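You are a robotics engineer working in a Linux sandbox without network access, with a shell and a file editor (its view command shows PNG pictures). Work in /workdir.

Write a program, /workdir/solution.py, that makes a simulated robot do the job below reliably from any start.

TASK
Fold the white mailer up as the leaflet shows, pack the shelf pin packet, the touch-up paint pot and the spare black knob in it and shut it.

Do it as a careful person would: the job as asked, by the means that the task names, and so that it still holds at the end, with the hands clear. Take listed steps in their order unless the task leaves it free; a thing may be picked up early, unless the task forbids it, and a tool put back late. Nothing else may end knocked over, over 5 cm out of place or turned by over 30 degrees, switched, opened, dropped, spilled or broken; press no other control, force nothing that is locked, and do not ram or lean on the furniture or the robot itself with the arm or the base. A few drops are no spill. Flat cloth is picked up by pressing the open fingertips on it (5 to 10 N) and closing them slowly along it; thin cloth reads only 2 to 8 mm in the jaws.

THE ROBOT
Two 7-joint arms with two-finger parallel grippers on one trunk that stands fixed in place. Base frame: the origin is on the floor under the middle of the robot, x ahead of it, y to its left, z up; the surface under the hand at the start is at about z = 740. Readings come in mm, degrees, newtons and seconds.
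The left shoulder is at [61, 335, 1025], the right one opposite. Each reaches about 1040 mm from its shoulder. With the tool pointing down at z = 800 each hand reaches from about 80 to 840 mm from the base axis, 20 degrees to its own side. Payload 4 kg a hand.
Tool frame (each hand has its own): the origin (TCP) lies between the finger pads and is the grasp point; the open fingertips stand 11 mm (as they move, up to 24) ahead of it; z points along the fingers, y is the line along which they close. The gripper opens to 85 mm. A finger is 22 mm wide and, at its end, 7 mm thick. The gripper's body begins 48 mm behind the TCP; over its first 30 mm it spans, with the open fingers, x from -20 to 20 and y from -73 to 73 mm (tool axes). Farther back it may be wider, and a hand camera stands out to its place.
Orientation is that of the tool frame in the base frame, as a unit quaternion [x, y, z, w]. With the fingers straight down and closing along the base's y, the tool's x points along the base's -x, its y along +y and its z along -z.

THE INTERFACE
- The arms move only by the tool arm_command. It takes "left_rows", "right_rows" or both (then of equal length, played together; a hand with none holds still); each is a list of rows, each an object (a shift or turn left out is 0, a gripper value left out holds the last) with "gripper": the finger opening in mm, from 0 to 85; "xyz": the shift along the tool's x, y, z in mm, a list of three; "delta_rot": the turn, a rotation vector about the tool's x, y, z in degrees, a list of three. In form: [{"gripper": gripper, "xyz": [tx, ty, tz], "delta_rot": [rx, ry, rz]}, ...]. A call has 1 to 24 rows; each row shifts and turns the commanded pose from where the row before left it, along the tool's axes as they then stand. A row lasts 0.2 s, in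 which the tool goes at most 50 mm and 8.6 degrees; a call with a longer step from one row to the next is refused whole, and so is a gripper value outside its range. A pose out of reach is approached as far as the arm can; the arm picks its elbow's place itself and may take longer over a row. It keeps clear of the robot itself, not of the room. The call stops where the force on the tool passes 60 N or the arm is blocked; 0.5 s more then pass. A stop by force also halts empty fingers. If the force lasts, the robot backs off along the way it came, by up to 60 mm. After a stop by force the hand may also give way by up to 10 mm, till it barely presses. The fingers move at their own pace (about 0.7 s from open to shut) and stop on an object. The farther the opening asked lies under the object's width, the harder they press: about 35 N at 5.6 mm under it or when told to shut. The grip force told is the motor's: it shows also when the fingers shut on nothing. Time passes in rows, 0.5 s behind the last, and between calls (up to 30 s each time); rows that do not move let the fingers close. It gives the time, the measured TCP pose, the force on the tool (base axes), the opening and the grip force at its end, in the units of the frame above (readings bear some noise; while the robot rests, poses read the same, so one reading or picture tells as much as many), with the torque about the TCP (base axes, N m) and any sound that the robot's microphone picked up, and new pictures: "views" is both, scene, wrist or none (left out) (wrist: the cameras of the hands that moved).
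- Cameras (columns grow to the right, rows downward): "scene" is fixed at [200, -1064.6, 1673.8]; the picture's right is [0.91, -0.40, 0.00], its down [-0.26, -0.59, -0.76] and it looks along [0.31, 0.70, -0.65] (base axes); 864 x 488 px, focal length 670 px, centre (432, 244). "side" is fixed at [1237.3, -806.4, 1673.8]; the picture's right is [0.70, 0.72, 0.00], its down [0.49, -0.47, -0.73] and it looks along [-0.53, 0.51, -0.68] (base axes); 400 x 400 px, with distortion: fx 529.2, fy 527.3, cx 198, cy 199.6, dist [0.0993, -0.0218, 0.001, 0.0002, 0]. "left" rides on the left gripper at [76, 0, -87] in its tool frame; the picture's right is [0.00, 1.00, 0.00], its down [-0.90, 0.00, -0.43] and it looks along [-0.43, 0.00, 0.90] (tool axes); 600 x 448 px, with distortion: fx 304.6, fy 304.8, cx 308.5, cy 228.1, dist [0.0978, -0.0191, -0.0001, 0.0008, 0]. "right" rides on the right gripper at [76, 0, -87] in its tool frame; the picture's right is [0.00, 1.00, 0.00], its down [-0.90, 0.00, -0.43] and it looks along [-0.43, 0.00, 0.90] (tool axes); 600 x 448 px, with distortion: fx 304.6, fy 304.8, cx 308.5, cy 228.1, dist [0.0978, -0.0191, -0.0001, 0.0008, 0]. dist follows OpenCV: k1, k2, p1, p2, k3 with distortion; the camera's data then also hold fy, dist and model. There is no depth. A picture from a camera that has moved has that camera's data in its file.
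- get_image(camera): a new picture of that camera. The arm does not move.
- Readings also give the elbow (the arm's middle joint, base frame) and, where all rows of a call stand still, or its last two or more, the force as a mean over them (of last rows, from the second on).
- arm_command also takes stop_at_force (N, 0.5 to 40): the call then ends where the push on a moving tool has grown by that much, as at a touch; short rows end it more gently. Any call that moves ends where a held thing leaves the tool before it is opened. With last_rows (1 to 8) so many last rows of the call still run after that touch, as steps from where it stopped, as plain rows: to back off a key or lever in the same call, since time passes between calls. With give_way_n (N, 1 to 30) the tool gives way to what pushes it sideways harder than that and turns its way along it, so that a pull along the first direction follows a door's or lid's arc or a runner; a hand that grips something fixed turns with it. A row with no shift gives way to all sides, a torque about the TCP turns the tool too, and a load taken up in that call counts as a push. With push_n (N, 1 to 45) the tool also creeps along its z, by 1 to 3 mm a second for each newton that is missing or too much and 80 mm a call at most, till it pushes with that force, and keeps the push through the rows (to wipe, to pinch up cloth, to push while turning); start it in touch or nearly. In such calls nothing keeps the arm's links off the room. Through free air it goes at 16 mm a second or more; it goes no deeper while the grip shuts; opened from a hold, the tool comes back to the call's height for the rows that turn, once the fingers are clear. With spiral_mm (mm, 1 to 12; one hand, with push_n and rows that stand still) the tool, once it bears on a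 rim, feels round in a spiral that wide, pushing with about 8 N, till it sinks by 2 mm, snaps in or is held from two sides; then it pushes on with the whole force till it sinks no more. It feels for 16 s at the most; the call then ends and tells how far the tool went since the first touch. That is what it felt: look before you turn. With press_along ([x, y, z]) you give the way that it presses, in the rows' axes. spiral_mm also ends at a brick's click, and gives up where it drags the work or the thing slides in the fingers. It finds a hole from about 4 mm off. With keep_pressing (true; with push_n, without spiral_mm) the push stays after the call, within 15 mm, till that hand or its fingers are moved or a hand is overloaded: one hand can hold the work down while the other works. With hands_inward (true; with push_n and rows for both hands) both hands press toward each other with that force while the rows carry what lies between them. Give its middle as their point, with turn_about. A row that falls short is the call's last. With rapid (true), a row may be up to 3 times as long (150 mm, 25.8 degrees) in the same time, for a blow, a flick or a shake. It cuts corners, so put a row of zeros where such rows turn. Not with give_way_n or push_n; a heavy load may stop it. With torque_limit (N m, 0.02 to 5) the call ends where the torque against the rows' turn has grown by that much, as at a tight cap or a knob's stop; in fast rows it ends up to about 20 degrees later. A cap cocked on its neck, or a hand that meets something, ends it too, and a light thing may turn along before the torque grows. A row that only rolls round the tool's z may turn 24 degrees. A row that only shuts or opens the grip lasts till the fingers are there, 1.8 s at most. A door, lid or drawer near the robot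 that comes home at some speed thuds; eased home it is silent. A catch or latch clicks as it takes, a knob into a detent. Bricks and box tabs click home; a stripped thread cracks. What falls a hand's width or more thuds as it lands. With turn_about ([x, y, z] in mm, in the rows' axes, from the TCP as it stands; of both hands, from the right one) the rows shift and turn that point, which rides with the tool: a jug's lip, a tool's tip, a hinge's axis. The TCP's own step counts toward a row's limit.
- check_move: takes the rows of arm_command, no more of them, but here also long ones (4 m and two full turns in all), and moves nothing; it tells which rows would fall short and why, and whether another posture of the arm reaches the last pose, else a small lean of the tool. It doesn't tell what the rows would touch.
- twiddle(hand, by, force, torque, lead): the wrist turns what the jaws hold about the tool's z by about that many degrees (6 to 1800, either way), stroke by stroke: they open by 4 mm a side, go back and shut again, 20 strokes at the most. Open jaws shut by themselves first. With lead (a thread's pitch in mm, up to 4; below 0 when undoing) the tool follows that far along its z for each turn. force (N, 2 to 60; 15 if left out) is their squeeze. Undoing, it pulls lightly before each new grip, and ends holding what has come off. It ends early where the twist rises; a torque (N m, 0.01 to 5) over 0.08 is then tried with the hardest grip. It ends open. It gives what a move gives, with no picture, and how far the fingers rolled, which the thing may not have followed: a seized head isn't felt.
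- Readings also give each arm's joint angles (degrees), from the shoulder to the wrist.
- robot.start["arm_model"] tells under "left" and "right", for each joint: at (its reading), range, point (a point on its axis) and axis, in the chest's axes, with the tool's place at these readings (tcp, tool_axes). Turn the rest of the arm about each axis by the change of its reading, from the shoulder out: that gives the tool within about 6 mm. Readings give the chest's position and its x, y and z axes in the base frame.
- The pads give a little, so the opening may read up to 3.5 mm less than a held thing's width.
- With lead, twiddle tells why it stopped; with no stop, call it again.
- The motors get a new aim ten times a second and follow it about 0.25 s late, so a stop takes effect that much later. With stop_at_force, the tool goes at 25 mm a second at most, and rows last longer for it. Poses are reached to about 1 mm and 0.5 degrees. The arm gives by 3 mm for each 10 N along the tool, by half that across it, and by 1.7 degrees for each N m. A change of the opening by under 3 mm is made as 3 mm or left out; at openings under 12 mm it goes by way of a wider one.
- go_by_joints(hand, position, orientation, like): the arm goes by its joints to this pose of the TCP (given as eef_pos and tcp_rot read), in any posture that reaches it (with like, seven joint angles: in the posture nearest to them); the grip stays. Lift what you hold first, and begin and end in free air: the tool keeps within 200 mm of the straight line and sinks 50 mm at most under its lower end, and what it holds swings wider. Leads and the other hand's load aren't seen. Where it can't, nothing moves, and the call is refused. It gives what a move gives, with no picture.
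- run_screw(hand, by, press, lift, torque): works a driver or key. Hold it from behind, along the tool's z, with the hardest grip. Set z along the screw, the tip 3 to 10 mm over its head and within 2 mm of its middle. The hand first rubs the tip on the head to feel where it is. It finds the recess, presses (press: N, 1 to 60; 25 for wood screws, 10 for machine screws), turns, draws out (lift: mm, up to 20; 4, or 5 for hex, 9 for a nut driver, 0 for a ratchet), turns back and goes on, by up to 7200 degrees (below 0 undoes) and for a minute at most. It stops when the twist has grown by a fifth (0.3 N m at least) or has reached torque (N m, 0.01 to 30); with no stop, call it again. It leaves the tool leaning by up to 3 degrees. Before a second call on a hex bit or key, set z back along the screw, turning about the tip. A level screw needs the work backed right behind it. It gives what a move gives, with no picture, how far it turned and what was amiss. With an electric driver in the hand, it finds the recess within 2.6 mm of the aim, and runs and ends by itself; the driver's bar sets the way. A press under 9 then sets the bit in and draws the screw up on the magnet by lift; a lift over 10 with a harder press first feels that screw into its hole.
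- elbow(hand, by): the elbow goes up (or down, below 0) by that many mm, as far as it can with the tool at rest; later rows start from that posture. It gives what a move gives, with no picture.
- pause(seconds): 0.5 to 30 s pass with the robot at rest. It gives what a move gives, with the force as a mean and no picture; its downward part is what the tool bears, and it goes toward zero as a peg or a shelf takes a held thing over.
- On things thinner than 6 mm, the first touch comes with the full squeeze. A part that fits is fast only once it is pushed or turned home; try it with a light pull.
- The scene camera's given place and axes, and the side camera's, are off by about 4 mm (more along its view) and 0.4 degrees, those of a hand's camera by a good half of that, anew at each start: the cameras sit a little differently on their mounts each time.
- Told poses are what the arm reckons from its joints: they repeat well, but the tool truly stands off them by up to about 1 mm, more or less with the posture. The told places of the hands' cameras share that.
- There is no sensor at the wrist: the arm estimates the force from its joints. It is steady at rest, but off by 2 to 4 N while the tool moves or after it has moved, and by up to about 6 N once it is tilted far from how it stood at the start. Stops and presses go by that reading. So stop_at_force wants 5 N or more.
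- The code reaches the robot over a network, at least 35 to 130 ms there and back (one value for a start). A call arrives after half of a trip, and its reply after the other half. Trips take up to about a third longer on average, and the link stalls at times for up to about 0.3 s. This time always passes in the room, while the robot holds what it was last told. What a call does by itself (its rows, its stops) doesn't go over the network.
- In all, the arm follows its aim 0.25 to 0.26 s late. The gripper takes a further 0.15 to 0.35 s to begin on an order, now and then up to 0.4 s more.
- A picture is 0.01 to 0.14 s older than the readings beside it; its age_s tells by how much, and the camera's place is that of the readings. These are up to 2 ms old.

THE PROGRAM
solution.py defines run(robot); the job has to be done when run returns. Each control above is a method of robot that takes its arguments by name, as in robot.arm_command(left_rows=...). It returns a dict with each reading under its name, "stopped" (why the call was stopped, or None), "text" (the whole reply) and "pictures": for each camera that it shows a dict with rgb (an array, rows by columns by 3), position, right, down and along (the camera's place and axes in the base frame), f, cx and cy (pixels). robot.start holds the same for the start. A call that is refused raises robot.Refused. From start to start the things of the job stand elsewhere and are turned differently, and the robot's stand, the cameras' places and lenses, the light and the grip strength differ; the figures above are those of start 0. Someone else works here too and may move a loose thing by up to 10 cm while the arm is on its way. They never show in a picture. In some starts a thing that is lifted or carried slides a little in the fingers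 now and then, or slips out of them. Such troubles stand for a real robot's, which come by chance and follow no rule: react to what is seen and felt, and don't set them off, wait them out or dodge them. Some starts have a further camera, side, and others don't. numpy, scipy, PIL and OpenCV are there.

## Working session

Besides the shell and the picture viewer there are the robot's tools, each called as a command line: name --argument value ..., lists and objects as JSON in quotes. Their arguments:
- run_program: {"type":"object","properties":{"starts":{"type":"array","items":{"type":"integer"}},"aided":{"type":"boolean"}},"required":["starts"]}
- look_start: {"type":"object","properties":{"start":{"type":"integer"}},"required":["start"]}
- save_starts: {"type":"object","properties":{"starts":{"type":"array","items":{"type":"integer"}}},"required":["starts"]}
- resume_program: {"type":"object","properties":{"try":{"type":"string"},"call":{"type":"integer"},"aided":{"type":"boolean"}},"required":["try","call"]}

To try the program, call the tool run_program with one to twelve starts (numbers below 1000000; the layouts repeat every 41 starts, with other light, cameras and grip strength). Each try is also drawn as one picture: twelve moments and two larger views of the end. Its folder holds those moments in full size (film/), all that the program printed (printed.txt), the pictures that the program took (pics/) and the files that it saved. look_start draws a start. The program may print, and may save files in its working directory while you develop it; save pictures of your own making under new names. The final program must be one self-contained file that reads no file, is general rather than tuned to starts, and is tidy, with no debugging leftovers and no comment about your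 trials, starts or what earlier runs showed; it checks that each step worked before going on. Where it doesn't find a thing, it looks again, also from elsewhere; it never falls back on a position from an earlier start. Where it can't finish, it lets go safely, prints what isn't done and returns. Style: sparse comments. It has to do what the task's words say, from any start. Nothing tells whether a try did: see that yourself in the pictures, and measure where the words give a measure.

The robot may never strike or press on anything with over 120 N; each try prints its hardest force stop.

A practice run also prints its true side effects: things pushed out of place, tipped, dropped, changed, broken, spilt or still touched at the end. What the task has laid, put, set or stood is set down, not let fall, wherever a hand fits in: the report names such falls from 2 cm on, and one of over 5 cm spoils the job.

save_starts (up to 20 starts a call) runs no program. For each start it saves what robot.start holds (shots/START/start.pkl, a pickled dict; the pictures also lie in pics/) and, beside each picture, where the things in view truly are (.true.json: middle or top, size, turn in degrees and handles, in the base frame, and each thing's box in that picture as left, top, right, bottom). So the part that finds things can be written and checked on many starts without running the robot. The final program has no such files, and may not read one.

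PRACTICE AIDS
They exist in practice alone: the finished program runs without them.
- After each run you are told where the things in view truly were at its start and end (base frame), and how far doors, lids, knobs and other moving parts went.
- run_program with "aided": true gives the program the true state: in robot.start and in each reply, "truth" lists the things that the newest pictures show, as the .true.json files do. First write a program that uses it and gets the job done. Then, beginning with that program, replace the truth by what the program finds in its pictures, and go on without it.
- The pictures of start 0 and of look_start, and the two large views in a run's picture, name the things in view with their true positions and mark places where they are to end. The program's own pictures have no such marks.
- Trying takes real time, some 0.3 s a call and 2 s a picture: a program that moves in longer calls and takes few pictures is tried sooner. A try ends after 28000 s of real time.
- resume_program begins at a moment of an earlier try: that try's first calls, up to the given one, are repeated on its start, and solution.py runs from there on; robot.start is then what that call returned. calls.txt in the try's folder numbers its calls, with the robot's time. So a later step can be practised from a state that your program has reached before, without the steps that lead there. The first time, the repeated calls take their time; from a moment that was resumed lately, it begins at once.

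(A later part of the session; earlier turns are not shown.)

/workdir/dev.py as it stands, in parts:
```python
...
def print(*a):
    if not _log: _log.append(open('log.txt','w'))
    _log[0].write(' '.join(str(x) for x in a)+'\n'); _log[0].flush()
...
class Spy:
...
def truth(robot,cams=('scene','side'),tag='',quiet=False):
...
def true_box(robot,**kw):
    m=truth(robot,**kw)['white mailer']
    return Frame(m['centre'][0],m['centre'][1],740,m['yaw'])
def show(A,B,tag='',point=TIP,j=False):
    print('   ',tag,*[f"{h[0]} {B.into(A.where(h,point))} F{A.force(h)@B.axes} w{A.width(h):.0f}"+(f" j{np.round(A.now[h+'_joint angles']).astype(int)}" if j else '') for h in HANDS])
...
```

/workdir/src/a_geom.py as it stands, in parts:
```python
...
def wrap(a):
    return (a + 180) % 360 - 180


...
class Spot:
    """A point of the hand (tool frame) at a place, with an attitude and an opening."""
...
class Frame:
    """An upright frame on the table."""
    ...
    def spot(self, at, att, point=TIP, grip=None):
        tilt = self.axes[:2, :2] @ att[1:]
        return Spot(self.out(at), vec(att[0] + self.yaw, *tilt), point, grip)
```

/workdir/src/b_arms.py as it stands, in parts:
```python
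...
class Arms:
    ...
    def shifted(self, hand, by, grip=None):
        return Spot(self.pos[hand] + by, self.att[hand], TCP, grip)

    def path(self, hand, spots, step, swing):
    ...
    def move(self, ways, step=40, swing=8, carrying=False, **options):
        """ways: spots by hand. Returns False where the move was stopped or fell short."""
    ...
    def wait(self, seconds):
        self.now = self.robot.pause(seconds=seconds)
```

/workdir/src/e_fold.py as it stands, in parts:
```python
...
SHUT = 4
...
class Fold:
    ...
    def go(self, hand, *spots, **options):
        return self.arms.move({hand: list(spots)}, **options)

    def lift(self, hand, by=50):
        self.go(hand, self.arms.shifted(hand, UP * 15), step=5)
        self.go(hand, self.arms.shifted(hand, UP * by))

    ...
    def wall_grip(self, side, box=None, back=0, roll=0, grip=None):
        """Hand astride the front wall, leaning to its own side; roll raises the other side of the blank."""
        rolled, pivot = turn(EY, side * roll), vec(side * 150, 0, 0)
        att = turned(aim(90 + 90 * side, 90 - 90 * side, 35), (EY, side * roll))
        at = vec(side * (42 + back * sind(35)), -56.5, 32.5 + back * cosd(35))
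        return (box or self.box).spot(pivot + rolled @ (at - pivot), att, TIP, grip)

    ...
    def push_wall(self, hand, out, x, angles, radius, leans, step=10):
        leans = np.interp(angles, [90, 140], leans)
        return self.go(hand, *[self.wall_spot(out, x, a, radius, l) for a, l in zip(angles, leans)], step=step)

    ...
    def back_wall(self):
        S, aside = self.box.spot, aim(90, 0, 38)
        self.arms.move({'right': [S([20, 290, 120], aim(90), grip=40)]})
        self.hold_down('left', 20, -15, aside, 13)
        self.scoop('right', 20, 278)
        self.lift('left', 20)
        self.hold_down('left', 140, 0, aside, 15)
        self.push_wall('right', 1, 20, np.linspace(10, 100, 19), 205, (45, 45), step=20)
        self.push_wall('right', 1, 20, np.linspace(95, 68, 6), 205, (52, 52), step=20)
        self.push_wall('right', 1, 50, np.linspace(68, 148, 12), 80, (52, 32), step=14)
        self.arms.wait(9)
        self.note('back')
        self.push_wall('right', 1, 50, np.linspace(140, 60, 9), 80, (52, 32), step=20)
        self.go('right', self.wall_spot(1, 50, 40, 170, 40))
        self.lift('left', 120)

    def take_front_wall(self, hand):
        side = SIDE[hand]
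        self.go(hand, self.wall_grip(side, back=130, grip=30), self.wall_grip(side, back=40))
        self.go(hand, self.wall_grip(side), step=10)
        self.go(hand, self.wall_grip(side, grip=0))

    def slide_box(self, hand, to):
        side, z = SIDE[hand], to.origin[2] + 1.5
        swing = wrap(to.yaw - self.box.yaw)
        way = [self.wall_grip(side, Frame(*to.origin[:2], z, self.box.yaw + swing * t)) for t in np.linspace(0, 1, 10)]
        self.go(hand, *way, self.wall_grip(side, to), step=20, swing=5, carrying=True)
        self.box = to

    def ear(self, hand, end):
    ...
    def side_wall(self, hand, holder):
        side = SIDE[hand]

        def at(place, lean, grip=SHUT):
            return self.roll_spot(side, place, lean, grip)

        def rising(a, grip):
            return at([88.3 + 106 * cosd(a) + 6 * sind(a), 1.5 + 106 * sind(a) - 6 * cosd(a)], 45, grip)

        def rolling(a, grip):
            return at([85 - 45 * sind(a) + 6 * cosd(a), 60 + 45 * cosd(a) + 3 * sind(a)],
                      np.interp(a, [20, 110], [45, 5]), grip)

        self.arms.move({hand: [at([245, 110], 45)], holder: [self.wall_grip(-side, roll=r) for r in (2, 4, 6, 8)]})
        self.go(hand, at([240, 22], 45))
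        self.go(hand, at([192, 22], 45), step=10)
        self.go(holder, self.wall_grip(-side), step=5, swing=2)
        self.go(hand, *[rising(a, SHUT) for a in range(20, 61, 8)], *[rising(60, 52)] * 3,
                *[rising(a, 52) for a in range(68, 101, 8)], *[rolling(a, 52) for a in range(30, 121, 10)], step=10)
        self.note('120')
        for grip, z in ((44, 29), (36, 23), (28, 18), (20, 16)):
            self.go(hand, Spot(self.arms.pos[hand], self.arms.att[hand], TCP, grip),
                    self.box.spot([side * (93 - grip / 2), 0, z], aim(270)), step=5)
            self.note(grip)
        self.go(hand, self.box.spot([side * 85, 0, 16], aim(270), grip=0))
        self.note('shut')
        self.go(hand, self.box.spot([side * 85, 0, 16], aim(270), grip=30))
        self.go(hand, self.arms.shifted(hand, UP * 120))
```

View /workdir/tmp/m.png

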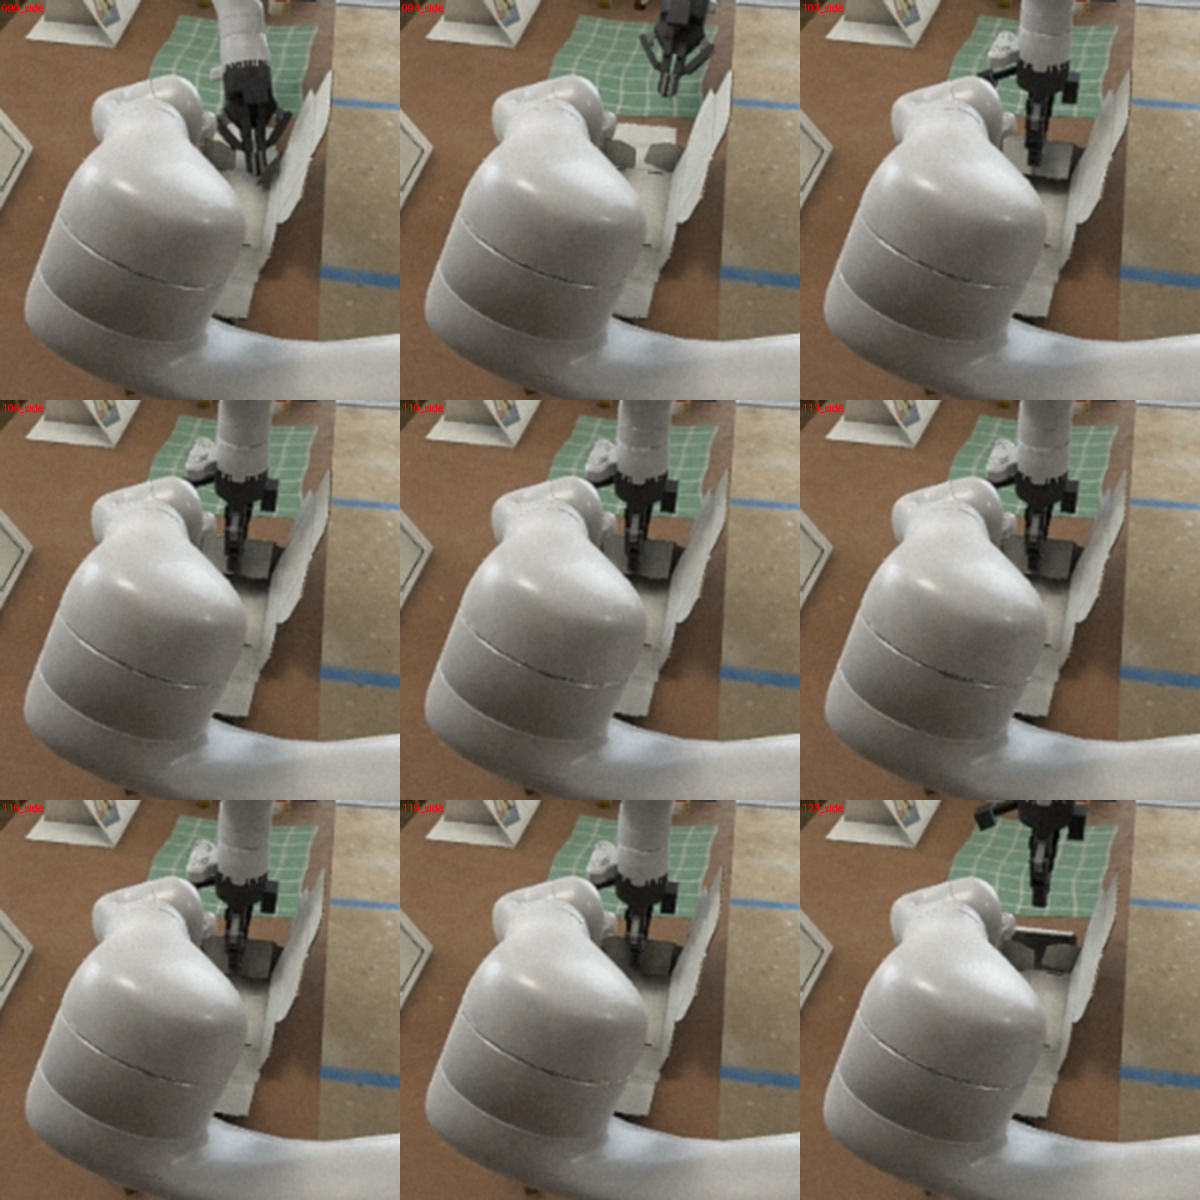

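```bash
cd /workdir; cat > solution.py <<'E'
import sys; sys.path.insert(0,'/workdir')
from dev import *
from dev import print
def run(robot):
    robot=Spy(robot); J=Fold(robot); A=J.arms; B=J.box=true_box(robot)
    A.move({'right':[Spot([450,-520,1000],aim(-90))]}); truth(robot,tag='parked')
    A.wait(15); truth(robot,tag='waited')
    J.take_front_wall('left'); truth(robot,tag='taken')
    to=Frame(470,-222,740,90); side=1; z=741.5
    swing=wrap(to.yaw-J.box.yaw)
    way=[J.wall_grip(side, Frame(*to.origin[:2], z, J.box.yaw + swing * t)) for t in np.linspace(0, 1, 10)]
    for i in (1,4,7,10):
        J.go('left',*way[max(0,i-3):i],step=20,swing=5,carrying=True); truth(robot,tag=i)
    J.go('left',J.wall_grip(side,to)); truth(robot,tag='down')
    A.wait(15); truth(robot,tag='waited')
E
```

```text
(no output)
```

resume_program --try "runs/027_start2" --call 47 --aided true

```text
start 2: the program ran to its end; ended at 158 s after 31 calls; force stops 0; side effects: spares box front is still touched; picture: runs/028_start2/film.png
truly, at the start (base frame, mm): white mailer middle [562.0, -134.0, 741.0], turned -174.0 degrees; shelf pin packet middle [538.0, 90.0, 750.0], turned -59.0 degrees; white mailer inside top [562.0, -138.0, 743.0], turned -174.0 degrees; touch-up paint pot middle [400.0, 88.0, 755.0], turned 150.0 degrees; spare black knob middle [443.0, 25.0, 752.0], turned -95.0 degrees; white mailer right back ear middle [462.0, -230.0, 741.0], turned to 0.0 degrees (shut 90.0, open 0.0); white mailer back wall middle [571.0, -220.0, 741.0], turned to -0.0 degrees (shut 90.0, open 0.0); white mailer right lid wing middle [483.0, -315.0, 741.0], turned to 0.0 degrees (shut 90.0, open 0.0); white mailer right outer wall middle [445.0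, -147.0, 741.0], turned to -0.0 degrees (shut 90.0, open 0.0); white mailer right wall top middle [412.0, -150.0, 741.0], turned to 0.0 degrees (shut 90.0, open 0.0); white mailer lid middle [581.0, -303.0, 741.0], turned to -0.0 degrees (shut 90.0, open 0.0); white mailer right inner wall middle [380.0, -154.0, 741.0], turned to 0.0 degrees (shut 90.0, open 0.0); white mailer right front ear middle [444.0, -62.0, 741.0], turned to -0.0 degrees (shut 90.0, open 0.0); white mailer tuck flap middle [589.0, -384.0, 741.0], turned to -0.0 degrees (shut 90.0, open 0.0); white mailer left back ear middle [680.0, -206.0, 741.0], turned to 0.0 degrees (shut 90.0, open 0.0); white mailer front wall middle [553.0, -49.0, 741.0], turned to 0.0 degrees (shut 90.0, open 0.0)
truly, at the end (base frame, mm): white mailer middle [470.0, -222.0, 742.0], turned 90.0 degrees; shelf pin packet middle [538.0, 90.0, 750.0], turned -59.0 degrees; white mailer inside top [466.0, -222.0, 743.0], turned 90.0 degrees; touch-up paint pot middle [400.0, 88.0, 755.0], turned 150.0 degrees; spare black knob middle [443.0, 25.0, 752.0], turned -95.0 degrees; white mailer right front ear middle [529.0, -112.0, 771.0], turned to -4.8 degrees (shut 90.0, open 0.0); white mailer front wall middle [527.0, -222.0, 771.0], turned to 90.0 degrees (shut 90.0, open 0.0); white mailer right outer wall middle [470.0, -104.0, 742.0], turned to 0.1 degrees (shut 90.0, open 0.0); white mailer right wall top middle [470.0, -71.0, 743.0], turned to -0.5 degrees (shut 90.0, open 0.0); white mailer right back ear middle [407.0, -112.0, 770.0], turned to -0.6 degrees (shut 90.0, open 0.0); white mailer back wall middle [407.0, -222.0, 771.0], turned to 76.0 degrees (shut 90.0, open 0.0); white mailer right inner wall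 middle [470.0, -39.0, 743.0], turned to 0.5 degrees (shut 90.0, open 0.0); white mailer right lid wing middle [387.0, -124.0, 854.0], turned to 0.3 degrees (shut 90.0, open 0.0); white mailer lid middle [387.0, -222.0, 853.0], turned to 0.7 degrees (shut 90.0, open 0.0); white mailer left front ear middle [529.0, -332.0, 770.0], turned to -4.8 degrees (shut 90.0, open 0.0); white mailer left outer wall middle [471.0, -340.0, 742.0], turned to 0.6 degrees (shut 90.0, open 0.0)
truly, parts that move: white mailer right back ear turns from 90 (shut) to 0 (open) degrees: 0 at the start, -13.4 to 0.1 on the way, -0.6 at the end; white mailer back wall turns from 90 (shut) to 0 (open) degrees: -0 at the start, -0 to 142.5 on the way, 76 at the end; white mailer right lid wing turns from 90 (shut) to 0 (open) degrees: 0 at the start, 0 to 0.3 on the way, 0.3 at the end; white mailer right outer wall turns from 90 (shut) to 0 (open) degrees: -0 at the start, -0.1 to 0.5 on the way, 0.1 at the end; white mailer right wall top turns from 90 (shut) to 0 (open) degrees: 0 at the start, -0.7 to 0 on the way, -0.5 at the end; white mailer lid turns from 90 (shut) to 0 (open) degrees: -0 at the start, -0 to 10.3 on the way, 0.7 at the end; white mailer right inner wall turns from 90 (shut) to 0 (open) degrees: 0 at the start, 0 to 0.8 on the way, 0.5 at the end; white mailer right front ear turns from 90 (shut) to 0 (open) degrees: -0 at the start, -16.5 to -0 on the way, -4.8 at the end
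```

```bash
cd /workdir; ./L
```

```text
#2  box [569.0, -132.0, 742.0] -173.0  bw=83 fw=84 Rfe=-5
#5 parked box [569.0, -132.0, 742.0] -173.0  bw=83 fw=84 Rfe=-5
#8 waited box [569.0, -132.0, 742.0] -173.0  bw=83 fw=84 Rfe=-5
#13 taken box [568.0, -132.0, 742.0] -173.0  bw=81 fw=90 Lfe=-5 Rfe=-5
#16 1 box [469.0, -222.0, 742.0] -173.0 1 bw=81 fw=90 Lfe=-5 Rfe=-5
#19 4 box [470.0, -222.0, 742.0] 155.0 1 bw=78 fw=89 Lfe=-5 Rfe=-5
#22 7 box [470.0, -221.0, 742.0] 123.0 1 bw=77 fw=90 Lfe=-5 Rfe=-5
#25 10 box [471.0, -222.0, 742.0] 90.0  bw=76 fw=90 Lfe=-5 Rfe=-5
#28 down box [471.0, -222.0, 742.0] 90.0  bw=76 fw=90 Lfe=-5 Rfe=-5
#31 waited box [470.0, -222.0, 742.0] 90.0  bw=76 fw=90 Lfe=-5 Rfe=-5
```

```bash
cd /workdir; python - <<'E'
s=open('src/e_fold.py').read()
s=s.replace("""np.linspace(68, 148, 12), 80, (52, 32), step=14)
        self.arms.wait(9)
        self.note('back')
        self.push_wall('right', 1, 50, np.linspace(140, 60, 9)""","""np.linspace(68, 158, 13), 80, (52, 32), step=14)
        self.arms.wait(20)
        self.note('back')
        self.push_wall('right', 1, 50, np.linspace(150, 60, 10)""")
open('src/e_fold.py','w').write(s)
E
cat > solution.py <<'E'
import sys; sys.path.insert(0,'/workdir')
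from dev import *
from dev import print
def run(robot):
    robot=Spy(robot); J=Fold(robot); A=J.arms; B=J.box=true_box(robot)
    J.back_wall(); J.box=true_box(robot)
    A.move({'right':[Spot([450,-520,1000],aim(-90))]})
    J.take_front_wall('left'); J.slide_box('left',Frame(470,-222,740,90)); J.box=true_box(robot)
    J.ear('right',-1); J.ear('right',1); truth(robot)
    J.side_wall('right','left'); truth(robot)
E
```

```text
(no output)
```

resume_program --try "runs/027_start2" --call 24 --aided true

```text
start 2: the program ran to its end; ended at 211 s after 78 calls; force stops 0; side effects: spares box front is still touched; picture: runs/029_start2/film.png
truly, at the start (base frame, mm): white mailer middle [562.0, -134.0, 741.0], turned -174.0 degrees; shelf pin packet middle [538.0, 90.0, 750.0], turned -59.0 degrees; white mailer inside top [562.0, -138.0, 743.0], turned -174.0 degrees; touch-up paint pot middle [400.0, 88.0, 755.0], turned 150.0 degrees; spare black knob middle [443.0, 25.0, 752.0], turned -95.0 degrees; white mailer right back ear middle [462.0, -230.0, 741.0], turned to 0.0 degrees (shut 90.0, open 0.0); white mailer back wall middle [571.0, -220.0, 741.0], turned to -0.0 degrees (shut 90.0, open 0.0); white mailer right lid wing middle [483.0, -315.0, 741.0], turned to 0.0 degrees (shut 90.0, open 0.0); white mailer right outer wall middle [445.0, -147.0, 741.0], turned to -0.0 degrees (shut 90.0, open 0.0); white mailer right wall top middle [412.0, -150.0, 741.0], turned to 0.0 degrees (shut 90.0, open 0.0); white mailer lid middle [581.0, -303.0, 741.0], turned to -0.0 degrees (shut 90.0, open 0.0); white mailer right inner wall middle [380.0, -154.0, 741.0], turned to 0.0 degrees (shut 90.0, open 0.0); white mailer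 right front ear middle [444.0, -62.0, 741.0], turned to -0.0 degrees (shut 90.0, open 0.0); white mailer tuck flap middle [589.0, -384.0, 741.0], turned to -0.0 degrees (shut 90.0, open 0.0); white mailer left back ear middle [680.0, -206.0, 741.0], turned to 0.0 degrees (shut 90.0, open 0.0); white mailer front wall middle [553.0, -49.0, 741.0], turned to 0.0 degrees (shut 90.0, open 0.0)
truly, at the end (base frame, mm): white mailer middle [471.0, -222.0, 742.0], turned 90.0 degrees; shelf pin packet middle [538.0, 90.0, 750.0], turned -59.0 degrees; white mailer inside top [467.0, -222.0, 743.0], turned 90.0 degrees; touch-up paint pot middle [400.0, 88.0, 755.0], turned 150.0 degrees; spare black knob middle [443.0, 25.0, 752.0], turned -95.0 degrees; white mailer right front ear middle [530.0, -112.0, 770.0], turned to -4.8 degrees (shut 90.0, open 0.0); white mailer front wall middle [528.0, -222.0, 771.0], turned to 89.8 degrees (shut 90.0, open 0.0); white mailer left lid wing middle [405.0, -321.0, 856.0], turned to 0.2 degrees (shut 90.0, open 0.0); white mailer right outer wall middle [471.0, -104.0, 742.0], turned to 0.8 degrees (shut 90.0, open 0.0); white mailer left wall top middle [471.0, -307.0, 801.0], turned to 75.9 degrees (shut 90.0, open 0.0); white mailer lid middle [405.0, -222.0, 855.0], turned to 0.5 degrees (shut 90.0, open 0.0); white mailer tuck flap middle [399.0, -222.0, 936.0], turned to 0.8 degrees (shut 90.0, open 0.0); white mailer right wall top middle [471.0, -71.0, 743.0], turned to 1.3 degrees (shut 90.0, open 0.0); white mailer left inner wall middle [471.0, -303.0, 773.0], turned to 103.2 degrees (shut 90.0, open 0.0); white mailer left outer wall middle [471.0, -310.0, 771.0], turned to 89.7 degrees (shut 90.0, open 0.0); white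 mailer back wall middle [412.0, -222.0, 771.0], turned to 84.9 degrees (shut 90.0, open 0.0)
truly, parts that move: white mailer right back ear turns from 90 (shut) to 0 (open) degrees: 0 at the start, -56.1 to 0.1 on the way, -28.2 at the end; white mailer back wall turns from 90 (shut) to 0 (open) degrees: -0 at the start, -0 to 155.4 on the way, 84.9 at the end; white mailer right lid wing turns from 90 (shut) to 0 (open) degrees: 0 at the start, 0 to 0.3 on the way, 0.2 at the end; white mailer right outer wall turns from 90 (shut) to 0 (open) degrees: -0 at the start, -0.1 to 3.8 on the way, 0.8 at the end; white mailer right wall top turns from 90 (shut) to 0 (open) degrees: 0 at the start, -0.8 to 1.9 on the way, 1.3 at the end; white mailer lid turns from 90 (shut) to 0 (open) degrees: -0 at the start, -2.4 to 10.5 on the way, 0.5 at the end; white mailer right inner wall turns from 90 (shut) to 0 (open) degrees: 0 at the start, 0 to 1.5 on the way, 1.5 at the end; white mailer right front ear turns from 90 (shut) to 0 (open) degrees: -0 at the start, -16.5 to -0 on the way, -4.8 at the end
```

```bash
cd /workdir; ./L
```

```text
#2  box [563.0, -137.0, 742.0] -173.0  fw=84 Lfe=-5 Rfe=-5
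    back l [141.    1.8   3.7] F[ 2.9 -2.4 17.6] w5 j[91 60 32 88 20 32 -9] r [49.4 -7.  31.4] F[-0.5  1.6  5.9] w0 j[ -6  47 -13 101 -35  41 -57]
#19  box [569.0, -133.0, 741.0] -173.0  bw=155 fw=79 Lbe=-56 lid=-2 Rbe=-56 Rfe=-5
#25  box [568.0, -132.0, 742.0] -173.0  bw=93 fw=79 Rbe=-31 Rfe=-5
#33  box [471.0, -222.0, 742.0] 90.0  bw=87 fw=90 Lfe=-5 Rbe=-31 Rfe=-5
    ear l [ 41.8 -56.4  33. ] F[ 0.1 -1.2 -0.7] w3 j[  6  72 -63  79  52  35  23] r [-57.7 -34.3  18.6] F[-2.2  0.6 -2.3] w4 j[-39  51 -22 115 -54  32 -36]
#39  box [471.0, -222.0, 742.0] 90.0  bw=86 fw=90 Lbe=-31 Lfe=161 Rfe=-5
    ear l [ 42.  -56.2  33.1] F[-1.4  0.2 -0.6] w3 j[  6  73 -63  79  52  35  23] r [-55.6  35.4  19.4] F[-0.6 -2.2 -2.2] w4 j[-27  53 -12 100 -27  58 -31]
#47  box [470.0, -221.0, 742.0] 90.0  bw=81 fw=90 Lbe=157 Lfe=96 Rfe=-5
#51  box [471.0, -222.0, 742.0] 90.0  bw=81 fw=90 Lbe=92 Lfe=96 Rfe=-5
    120 l [ 41.8 -56.9  33. ] F[ 0.2 -0.1 -0.1] w3 j[  6  72 -63  78  51  35  24] r [-72.2  -0.5  35.8] F[-0.1 -0.9  2. ] w52 j[ -6  35 -10 112   1  33  -3]
#59  box [471.0, -222.0, 742.0] 90.0  bw=82 fw=90 Lbe=94 Lfe=96 Liw=43 Low=90 Lwt=78 Rfe=-5
    44 l [ 41.5 -56.9  32.9] F[-1.  -0.2  0.2] w3 j[  6  72 -63  78  51  35  24] r [-71.1  -0.5  30.1] F[0.2 0.1 2.1] w44 j[  1  36  -5 112   5  33  -9]
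#62  box [471.0, -222.0, 742.0] 90.0  bw=83 fw=90 Lbe=89 Lfe=96 Liw=47 Low=88 Lwt=86 Rfe=-5
    36 l [ 41.7 -57.   33. ] F[-0.8 -0.9 -1.4] w3 j[  6  72 -63  78  51  35  24] r [-75.   -0.9  24.8] F[2.3 0.1 2.1] w36 j[  1  36  -5 112   5  32  -9]
#65  box [471.0, -222.0, 742.0] 90.0  bw=84 fw=90 Lbe=90 Lfe=93 Liw=55 Low=89 Lwt=90 Rfe=-5
    28 l [ 41.5 -56.9  32.9] F[-2.2  0.8  0.2] w3 j[  6  72 -63  78  51  35  24] r [-78.8  -0.3  19.8] F[ 2.1 -0.7  2. ] w28 j[  1  37  -4 112   5  31  -9]
#68  box [471.0, -222.0, 742.0] 90.0  bw=85 fw=90 Lbe=90 Lfe=90 Liw=65 Low=89 Lwt=93 Rfe=-5
    20 l [ 40.2 -57.1  32.9] F[-4.4 -1.2 -1.2] w3 j[  6  72 -62  78  51  35  23] r [-80.4  -1.3  18.7] F[4.4 0.7 3.8] w22 j[  0  37  -5 112   5  31  -8]
#71  box [472.0, -223.0, 742.0] 90.0  bw=85 fw=90 Lbe=89 Lfe=89 Liw=72 Low=89 Lwt=91 Rfe=-5
    shut l [ 40.9 -57.5  32.8] F[-1.8 -1.2 -0.7] w3 j[  6  72 -62  78  51  35  24] r [-85.3  -1.7  20.1] F[0.1 0.8 4.7] w9 j[  0  37  -5 112   5  31  -8]
#74  box [472.0, -222.0, 742.0] 90.0  bw=85 fw=90 Lbe=90 Lfe=90 Liw=109 Low=90 Lwt=71 Rfe=-5
   lag #75 right [0.8 0.  3.9] [  0  37  -4 113   5  31  -8]
#78  box [471.0, -222.0, 742.0] 90.0  bw=85 fw=90 Liw=103 Low=90 Lwt=76 Rfe=-5
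```

```bash
cd /workdir; cat > solution.py <<'E'
import sys; sys.path.insert(0,'/workdir')
from dev import *
from dev import print
def run(robot):
    robot=Spy(robot); J=Fold(robot); A=J.arms; B=J.box=true_box(robot)
    S=B.spot; side=-1
    J.go('right',S([side*85,0,16],aim(270),grip=0)); print(A.now['text'][-700:]); print([k for k in A.now]); truth(robot)
    J.go('right',S([side*85,0,16],aim(270),grip=30)); J.go('right',A.shifted('right',UP*120)); truth(robot)
    J.go('right',S([-20,0,120],aim(270,0,0),grip=SHUT)); robot.get_image(camera='right')
    J.go('right',S([-20,0,90],aim(0,180,10),grip=85)); robot.get_image(camera='right')
    J.go('right',S([-85,0,90],aim(270),grip=SHUT),S([-85,0,70],aim(270)))
    for z in (62,59,56,53):
        J.go('right',S([-85,0,z],aim(270)),step=2); show(A,B); truth(robot)
    J.go('right',A.shifted('right',UP*60)); truth(robot)
E
```

```text
(no output)
```

resume_program --try "runs/029_start2" --call 95 --aided true

```text
start 2: the program ran to its end; ended at 228 s after 29 calls; force stops 0; side effects: spares box front is still touched; picture: runs/030_start2/film.png
truly, at the start (base frame, mm): white mailer middle [562.0, -134.0, 741.0], turned -174.0 degrees; shelf pin packet middle [538.0, 90.0, 750.0], turned -59.0 degrees; white mailer inside top [562.0, -138.0, 743.0], turned -174.0 degrees; touch-up paint pot middle [400.0, 88.0, 755.0], turned 150.0 degrees; spare black knob middle [443.0, 25.0, 752.0], turned -95.0 degrees; white mailer right back ear middle [462.0, -230.0, 741.0], turned to 0.0 degrees (shut 90.0, open 0.0); white mailer back wall middle [571.0, -220.0, 741.0], turned to -0.0 degrees (shut 90.0, open 0.0); white mailer right lid wing middle [483.0, -315.0, 741.0], turned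 to 0.0 degrees (shut 90.0, open 0.0); white mailer right outer wall middle [445.0, -147.0, 741.0], turned to -0.0 degrees (shut 90.0, open 0.0); white mailer right wall top middle [412.0, -150.0, 741.0], turned to 0.0 degrees (shut 90.0, open 0.0); white mailer lid middle [581.0, -303.0, 741.0], turned to -0.0 degrees (shut 90.0, open 0.0); white mailer right inner wall middle [380.0, -154.0, 741.0], turned to 0.0 degrees (shut 90.0, open 0.0); white mailer right front ear middle [444.0, -62.0, 741.0], turned to -0.0 degrees (shut 90.0, open 0.0); white mailer tuck flap middle [589.0, -384.0, 741.0], turned to -0.0 degrees (shut 90.0, open 0.0); white mailer left back ear middle [680.0, -206.0, 741.0], turned to 0.0 degrees (shut 90.0, open 0.0); white mailer front wall middle [553.0, -49.0, 741.0], turned to 0.0 degrees (shut 90.0, open 0.0)
truly, at the end (base frame, mm): white mailer middle [472.0, -223.0, 742.0], turned 90.0 degrees; shelf pin packet middle [538.0, 90.0, 750.0], turned -59.0 degrees; white mailer inside top [468.0, -223.0, 743.0], turned 90.0 degrees; touch-up paint pot middle [400.0, 88.0, 755.0], turned 150.0 degrees; spare black knob middle [443.0, 25.0, 752.0], turned -95.0 degrees; white mailer right front ear middle [530.0, -113.0, 770.0], turned to -4.8 degrees (shut 90.0, open 0.0); white mailer front wall middle [528.0, -223.0, 771.0], turned to 89.9 degrees (shut 90.0, open 0.0); white mailer left lid wing middle [410.0, -321.0, 856.0], turned to 0.2 degrees (shut 90.0, open 0.0); white mailer left wall top middle [472.0, -308.0, 800.0], turned to 93.7 degrees (shut 90.0, open 0.0); white mailer right outer wall middle [472.0, -105.0, 742.0], turned to 0.7 degrees (shut 90.0, open 0.0); white mailer left outer wall middle [472.0, -311.0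, 771.0], turned to 89.5 degrees (shut 90.0, open 0.0); white mailer left inner wall middle [472.0, -304.0, 771.0], turned to 85.6 degrees (shut 90.0, open 0.0); white mailer lid middle [410.0, -223.0, 855.0], turned to -0.9 degrees (shut 90.0, open 0.0); white mailer left back ear middle [439.0, -308.0, 770.0], turned to 89.5 degrees (shut 90.0, open 0.0); white mailer left front ear middle [503.0, -308.0, 770.0], turned to 89.5 degrees (shut 90.0, open 0.0); white mailer right wall top middle [472.0, -72.0, 743.0], turned to 1.2 degrees (shut 90.0, open 0.0)
truly, parts that move: white mailer right back ear turns from 90 (shut) to 0 (open) degrees: 0 at the start, -57.3 to 0.1 on the way, -29.8 at the end; white mailer back wall turns from 90 (shut) to 0 (open) degrees: -0 at the start, -0 to 155.7 on the way, 88.1 at the end; white mailer right lid wing turns from 90 (shut) to 0 (open) degrees: 0 at the start, 0 to 0.3 on the way, 0.2 at the end; white mailer right outer wall turns from 90 (shut) to 0 (open) degrees: -0 at the start, -0.1 to 3.9 on the way, 0.7 at the end; white mailer right wall top turns from 90 (shut) to 0 (open) degrees: 0 at the start, -0.8 to 2.2 on the way, 1.2 at the end; white mailer lid turns from 90 (shut) to 0 (open) degrees: -0 at the start, -2.7 to 10.2 on the way, -0.9 at the end; white mailer right inner wall turns from 90 (shut) to 0 (open) degrees: 0 at the start, 0 to 1.8 on the way, 1.8 at the end; white mailer right front ear turns from 90 (shut) to 0 (open) degrees: -0 at the start, -4.9 to -0 on the way, -4.8 at the end
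```

```bash
cd /workdir; ./L; ./P -c 2 -s 1 '*_right'
```

```text
#2  box [472.0, -224.0, 742.0] 90.0  bw=86 fw=90 Lbe=89 Lfe=90 Liw=67 Low=89 Lwt=95 Rfe=-5
, 0.213]
left_force: [1.5, -7.1, -1.5]
left_ft_torque: [0.29, -0.03, 0.15]
left_gripper_width: 3.3
left_gripper_force: 38.7
left_joint angles: [6.4, 72.3, -62.3, 78.5, 51.2, 34.6, 23.3]
left_elbow: [458.1, 293.9, 1157.8]
right_eef_pos: [472.8, -310.2, 783.5]
right_tcp_rot: [1.0, 0.002, 0.002, -0.002]
right_force: [-1.2, 3.0, 11.7]
right_ft_torque: [-0.04, -0.22, 0.14]
right_gripper_width: 9.6
right_gripper_force: 23.5
right_joint angles: [-0.9, 36.8, -4.7, 112.4, 5.1, 30.8, -7.1]
right_elbow: [311.9, -339.0, 1361.9]
right joints allow a turn about the tool's z of: [230.0, -240.0]
chest position: [-0.1, 0.0, 1024.8]
chest axes: [[1.0, 0.0, 0.0002], [0.0, 1.0, 0.0001], [-0.0002, -0.0001, 1.0]]
['stopped', 'text', 'time', 'left_eef_pos', 'left_tcp_rot', 'left_force', 'left_ft_torque', 'left_gripper_width', 'left_gripper_force', 'left_joint angles', 'left_elbow', 'right_eef_pos', 'right_tcp_rot', 'right_force', 'right_ft_torque', 'right_gripper_width', 'right_gripper_force', 'right_joint angles', 'right_elbow', "right joints allow a turn about the tool's z of", 'chest position', 'chest axes', 'truth', 'pictures']
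#5  box [472.0, -225.0, 742.0] 91.0  bw=86 fw=90 Lbe=90 Lfe=90 Liw=110 Low=90 Lwt=70 Rfe=-5
   lag #6 right [-0.   0.1  3.5] [  0  37  -4 112   5  31  -8]
   lag #7 right [ 0.3 -1.8 -2. ] [ -1  24  -5 106   4  50  -6]
#9  box [472.0, -223.0, 742.0] 90.0  bw=86 fw=90 Liw=101 Low=90 Lwt=78 Rfe=-5
   lag #10 right [-0.3 -1.6 -2.9] [  8  27  -6 106   4  48 -16]
   lag #12 right [ 0.1 -2.2 -2.9] [-21  34 -36 109  15  41  69]
   lag #14 right [ 0.1 -1.7 -2.4] [  0  31  -3 110   3  39  -6]
   note #15 ['heard: click, click']
     l [ 43.3 -56.4  33.2] F[-2.1 -1.  -1.4] w3 r [-86.7   0.2  62.4] F[-0.1 -0.2  6.1] w4
#17  box [472.0, -223.0, 742.0] 90.0  bw=87 fw=90 Lbe=90 Lfe=90 Liw=99 Low=90 Lwt=80 Rfe=-5
     l [ 43.3 -56.4  33.1] F[-2.5 -1.4 -1.3] w3 r [-86.8   0.1  62.2] F[ 0.9  1.2 12.8] w4
#20  box [472.0, -223.0, 742.0] 90.0  bw=88 fw=90 Lbe=90 Lfe=90 Liw=99 Low=90 Lwt=81 Rfe=-5
     l [ 43.3 -56.4  33.1] F[-2.6 -1.5 -1.5] w3 r [-86.6   0.3  61.5] F[ 0.5  2.7 16.4] w4
#23  box [472.0, -223.0, 742.0] 90.0  bw=88 fw=90 Lbe=90 Lfe=90 Liw=92 Low=90 Lwt=88 Rfe=-5
     l [ 43.3 -56.4  33.2] F[-2.8 -1.7 -1.4] w3 r [-85.6   0.4  60.8] F[ 1.9  4.  21.1] w4
#26  box [472.0, -223.0, 742.0] 90.0  bw=88 fw=90 Lbe=90 Lfe=90 Liw=86 Low=90 Lwt=95 Rfe=-5
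   lag #27 right [-0.3 -1.8 -2.2] [  0  26  -4 108   3  46  -5]
#29  box [472.0, -223.0, 742.0] 90.0  fw=90 Lbe=90 Lfe=90 Liw=86 Low=90 Lwt=94 Rfe=-5
/workdir/runs/030_start2 2 (1200, 448)
```

View /workdir/tmp/m.png

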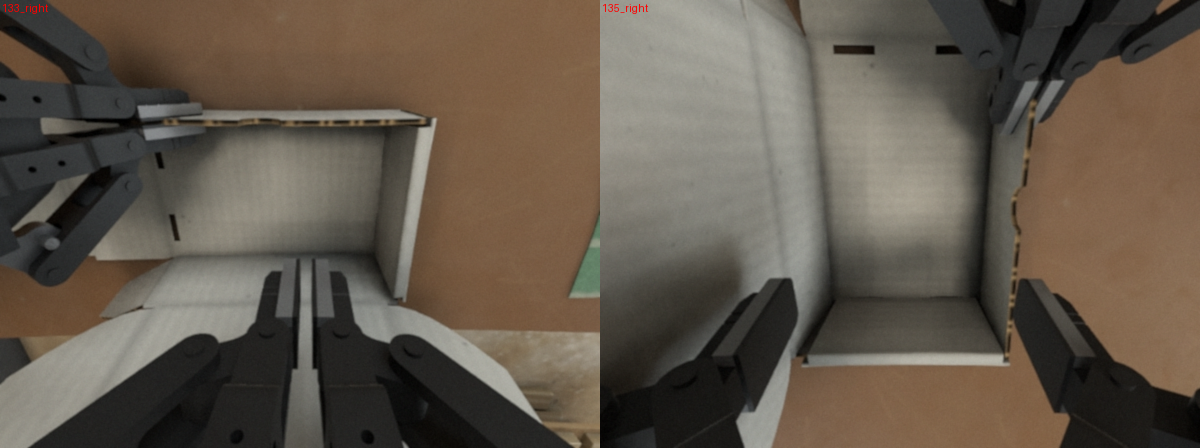

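```bash
cd /workdir; python - <<'E'
s=open('src/e_fold.py').read()
s=s[:s.index("        self.note('120')")]+'''        self.go(hand, *[self.box.spot([side * (93 - grip / 2), 0, z], aim(270), grip=grip)
                        for grip, z in ((44, 29), (36, 23), (28, 18), (20, 16))], step=3, swing=2)
        self.go(hand, self.box.spot([side * 85, 0, 16], aim(270), grip=0))
        self.note('shut')
        self.go(hand, self.box.spot([side * 85, 0, 16], aim(270), grip=24))
        self.go(hand, self.box.spot([side * 85, 0, 80], aim(270)), step=20)
        self.go(hand, self.box.spot([side * 85, 0, 80], aim(270), grip=SHUT))
        self.note('free')
        self.go(hand, self.box.spot([side * 85, 0, 53], aim(270)), step=3)
        self.note('pressed')
        self.lift(hand, 80)

    def let_go(self, hand):
        side = SIDE[hand]
        self.go(hand, self.wall_grip(side, grip=24))
        self.go(hand, self.wall_grip(side, back=50), self.wall_grip(side, back=150), step=20)
'''
open('src/e_fold.py','w').write(s)
E
cat > solution.py <<'E'
import sys; sys.path.insert(0,'/workdir')
from dev import *
from dev import print
def run(robot):
    robot=Spy(robot); J=Fold(robot); A=J.arms; B=J.box=true_box(robot)
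    J.side_wall('right','left'); truth(robot)
    J.let_go('left'); J.go('left',B.spot([200,-20,200],aim(270,0,30)))
    J.box=true_box(robot)
    J.take_front_wall('right'); J.slide_box('right',Frame(470,-300,740,90)); J.box=true_box(robot)
    J.ear('left',-1); J.ear('left',1); truth(robot)
    J.side_wall('left','right'); truth(robot)
    J.let_go('right'); truth(robot)
E
```

```text
(no output)
```

resume_program --try "runs/029_start2" --call 75 --aided true

```text
start 2: the program ran to its end; ended at 313 s after 82 calls; force stops 0; side effects: none; picture: runs/031_start2/film.png
truly, at the start (base frame, mm): white mailer middle [562.0, -134.0, 741.0], turned -174.0 degrees; shelf pin packet middle [538.0, 90.0, 750.0], turned -59.0 degrees; white mailer inside top [562.0, -138.0, 743.0], turned -174.0 degrees; touch-up paint pot middle [400.0, 88.0, 755.0], turned 150.0 degrees; spare black knob middle [443.0, 25.0, 752.0], turned -95.0 degrees; white mailer right back ear middle [462.0, -230.0, 741.0], turned to 0.0 degrees (shut 90.0, open 0.0); white mailer back wall middle [571.0, -220.0, 741.0], turned to -0.0 degrees (shut 90.0, open 0.0); white mailer right lid wing middle [483.0, -315.0, 741.0], turned to 0.0 degrees (shut 90.0, open 0.0); white mailer right outer wall middle [445.0, -147.0, 741.0], turned to -0.0 degrees (shut 90.0, open 0.0); white mailer right wall top middle [412.0, -150.0, 741.0], turned to 0.0 degrees (shut 90.0, open 0.0); white mailer lid middle [581.0, -303.0, 741.0], turned to -0.0 degrees (shut 90.0, open 0.0); white mailer right inner wall middle [380.0, -154.0, 741.0], turned to 0.0 degrees (shut 90.0, open 0.0); white mailer right front ear middle [444.0, -62.0, 741.0], turned to -0.0 degrees (shut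 90.0, open 0.0); white mailer tuck flap middle [589.0, -384.0, 741.0], turned to -0.0 degrees (shut 90.0, open 0.0); white mailer left back ear middle [680.0, -206.0, 741.0], turned to 0.0 degrees (shut 90.0, open 0.0); white mailer front wall middle [553.0, -49.0, 741.0], turned to 0.0 degrees (shut 90.0, open 0.0)
truly, at the end (base frame, mm): white mailer middle [471.0, -292.0, 741.0], turned 90.0 degrees; shelf pin packet middle [538.0, 90.0, 750.0], turned -59.0 degrees; white mailer inside top [467.0, -292.0, 743.0], turned 90.0 degrees; touch-up paint pot middle [400.0, 88.0, 755.0], turned 150.0 degrees; spare black knob middle [443.0, 25.0, 752.0], turned -95.0 degrees; white mailer right lid wing middle [413.0, -194.0, 856.0], turned to -0.2 degrees (shut 90.0, open 0.0); white mailer tuck flap middle [412.0, -292.0, 936.0], turned to 0.7 degrees (shut 90.0, open 0.0); white mailer right wall top middle [471.0, -207.0, 801.0], turned to 81.0 degrees (shut 90.0, open 0.0); white mailer lid middle [413.0, -292.0, 855.0], turned to 0.1 degrees (shut 90.0, open 0.0); white mailer left lid wing middle [413.0, -391.0, 856.0], turned to 0.2 degrees (shut 90.0, open 0.0); white mailer right inner wall middle [471.0, -211.0, 773.0], turned to 98.2 degrees (shut 90.0, open 0.0); white mailer right outer wall middle [471.0, -204.0, 771.0], turned to 89.6 degrees (shut 90.0, open 0.0); white mailer left wall top middle [470.0, -378.0, 801.0], turned to 85.7 degrees (shut 90.0, open 0.0); white mailer right back ear middle [439.0, -207.0, 770.0], turned to 89.9 degrees (shut 90.0, open 0.0); white mailer right front ear middle [503.0, -208.0, 770.0], turned to 89.7 degrees (shut 90.0, open 0.0); white mailer left front ear middle [502.0, -378.0, 770.0], turned to 89.5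 degrees (shut 90.0, open 0.0)
truly, parts that move: white mailer right back ear turns from 90 (shut) to 0 (open) degrees: 0 at the start, -56.1 to 162.6 on the way, 89.9 at the end; white mailer back wall turns from 90 (shut) to 0 (open) degrees: -0 at the start, -0 to 155.4 on the way, 89.3 at the end; white mailer right lid wing turns from 90 (shut) to 0 (open) degrees: 0 at the start, -0.2 to 0.3 on the way, -0.2 at the end; white mailer right outer wall turns from 90 (shut) to 0 (open) degrees: -0 at the start, -0 to 90.5 on the way, 89.6 at the end; white mailer right wall top turns from 90 (shut) to 0 (open) degrees: 0 at the start, -0.8 to 99 on the way, 81 at the end; white mailer lid turns from 90 (shut) to 0 (open) degrees: -0 at the start, -2.4 to 10.5 on the way, 0.1 at the end; white mailer right inner wall turns from 90 (shut) to 0 (open) degrees: 0 at the start, 0 to 109.8 on the way, 98.2 at the end; white mailer right front ear turns from 90 (shut) to 0 (open) degrees: -0 at the start, -4.9 to 157.6 on the way, 89.7 at the end
```

```bash
cd /workdir; ./L
```

```text
#2  box [471.0, -222.0, 742.0] 90.0  bw=81 fw=90 Lbe=92 Lfe=96 Rfe=-5
   note #9 ['stopped in row 11 (right hand): the held thing left the tool; the commanded pose is now the measured one']
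    shut l [ 41.4 -56.5  33. ] F[-4.6 -1.2 -1.3] w3 j[  6  72 -62  79  51  34  24] r [-85.   -1.1  19.2] F[-0.2 -1.5  7.1] w9 j[  0  37  -4 112   5  31  -8]
#13  box [471.0, -222.0, 741.0] 90.0  bw=84 fw=90 Lbe=90 Lfe=90 Liw=110 Low=90 Lwt=70 Rfe=-5
   lag #14 right [0.9 0.4 3.2] [  0  37  -4 112   5  31  -8]
    free l [ 42.1 -56.5  32.8] F[-1.   0.1 -0.4] w3 j[  6  72 -62  79  51  34  24] r [-85.1  -0.4  80.5] F[-0.2 -2.2 -1. ] w4 j[ -1  30  -5 110   4  41  -7]
#18  box [471.0, -221.0, 742.0] 90.0  fw=90 Lbe=90 Lfe=90 Liw=108 Low=90 Lwt=71 Rfe=-5
   note #19 ['heard: click, click']
    pressed l [ 42.1 -56.5  32.9] F[-1.5 -0.9 -0.6] w3 j[  6  72 -62  79  51  34  24] r [-84.   -0.6  61.5] F[ 1.3  4.6 18.2] w3 j[  0  32  -5 111   4  38  -7]
#21  box [471.0, -221.0, 742.0] 90.0  bw=88 fw=90 Lbe=90 Lfe=90 Liw=94 Low=90 Lwt=86 Rfe=-5
   note #22 ['stopped in row 3 (right hand): the held thing left the tool; the commanded pose is now the measured one']
#26  box [471.0, -221.0, 742.0] 90.0  bw=88 fw=90 Lwt=86 Rbe=-28 Rfe=-5
#31  box [471.0, -221.0, 741.0] 90.0  bw=88 fw=90 Lbe=90 Lfe=90 Liw=94 Low=90 Lwt=86
#37  box [470.0, -297.0, 742.0] 90.0  bw=88 fw=90 Lbe=90 Lfe=90 Liw=94 Low=90 Lwt=86 Rfe=-5
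    ear l [ 57.  -33.3  19.5] F[-1.5 -0.1 -1.8] w4 j[  27   59  -30   92  -31   -4 -113] r [-45.9 -57.5  34.3] F[ 0.2 -1.6  3. ] w3 j[-46  57 -39  93  -2  50 110]
#43  box [472.0, -297.0, 742.0] 90.0  bw=88 fw=90 Lbe=90 Lfe=90 Liw=94 Low=90 Lwt=86 Rbe=-28 Rfe=157
    ear l [55.6 34.9 18.9] F[ 0.8 -1.6 -0.6] w4 j[ 19  67 -40  77  -8  31 -97] r [-46.1 -56.5  34.3] F[-0.9 -1.5  3.6] w3 j[-46  57 -39  92  -2  50 110]
#51  box [470.0, -298.0, 742.0] 90.0  bw=89 fw=90 Lfe=90 Liw=94 Low=90 Lwt=86 Rbe=163 Rfe=93
#55  box [471.0, -297.0, 742.0] 90.0  bw=89 fw=90 Lbe=90 Lfe=90 Liw=94 Low=90 Lwt=86
   note #62 ['stopped in row 11 (left hand): the held thing left the tool; the commanded pose is now the measured one']
    shut l [87.1 -0.7 19.3] F[5.2 3.3 6.2] w9 j[ 44  69 -31  42  31  74 -65] r [-43.2 -58.2  34.6] F[-3.2 -1.4  2.6] w3 j[-46  57 -39  93  -2  49 110]
#66  box [473.0, -295.0, 741.0] 90.0  fw=90 Lfe=90 Liw=94 Low=90 Lwt=86 Rbe=90 Rfe=90 Riw=110 Row=90 Rwt=70
    free l [84.6 -0.1 79.7] F[ 0.4 -0.5 -0.5] w4 j[ 45  66 -31  38  29  81 -63] r [-41.  -57.3  34.5] F[ 0.2 -1.9  3.1] w3 j[-46  57 -39  93  -2  49 110]
#71  box [471.0, -293.0, 742.0] 90.0  fw=90 Lfe=90 Liw=94 Low=90 Lwt=86 Rbe=90 Rfe=90 Riw=101 Row=90 Rwt=78
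   note #72 ['heard: click, click']
    pressed l [83.3 -0.1 62.5] F[ 2.1  3.5 13.3] w4 j[ 44  67 -31  40  29  79 -64] r [-40.9 -57.3  34.5] F[-0.6 -2.6  2.3] w3 j[-46  57 -39  93  -2  49 110]
#74  box [471.0, -293.0, 741.0] 90.0  fw=90 Lfe=90 Liw=94 Low=90 Lwt=86 Rbe=90 Rfe=90 Riw=98 Row=90 Rwt=81
#78  box [471.0, -293.0, 742.0] 90.0  bw=89 fw=90 Lbe=90 Lfe=90 Liw=94 Low=90 Lwt=86 Rwt=81
#82  box [471.0, -292.0, 741.0] 90.0  Lfe=90 Lwt=86 Rbe=90 Rfe=90 Riw=98 Row=90 Rwt=81
```

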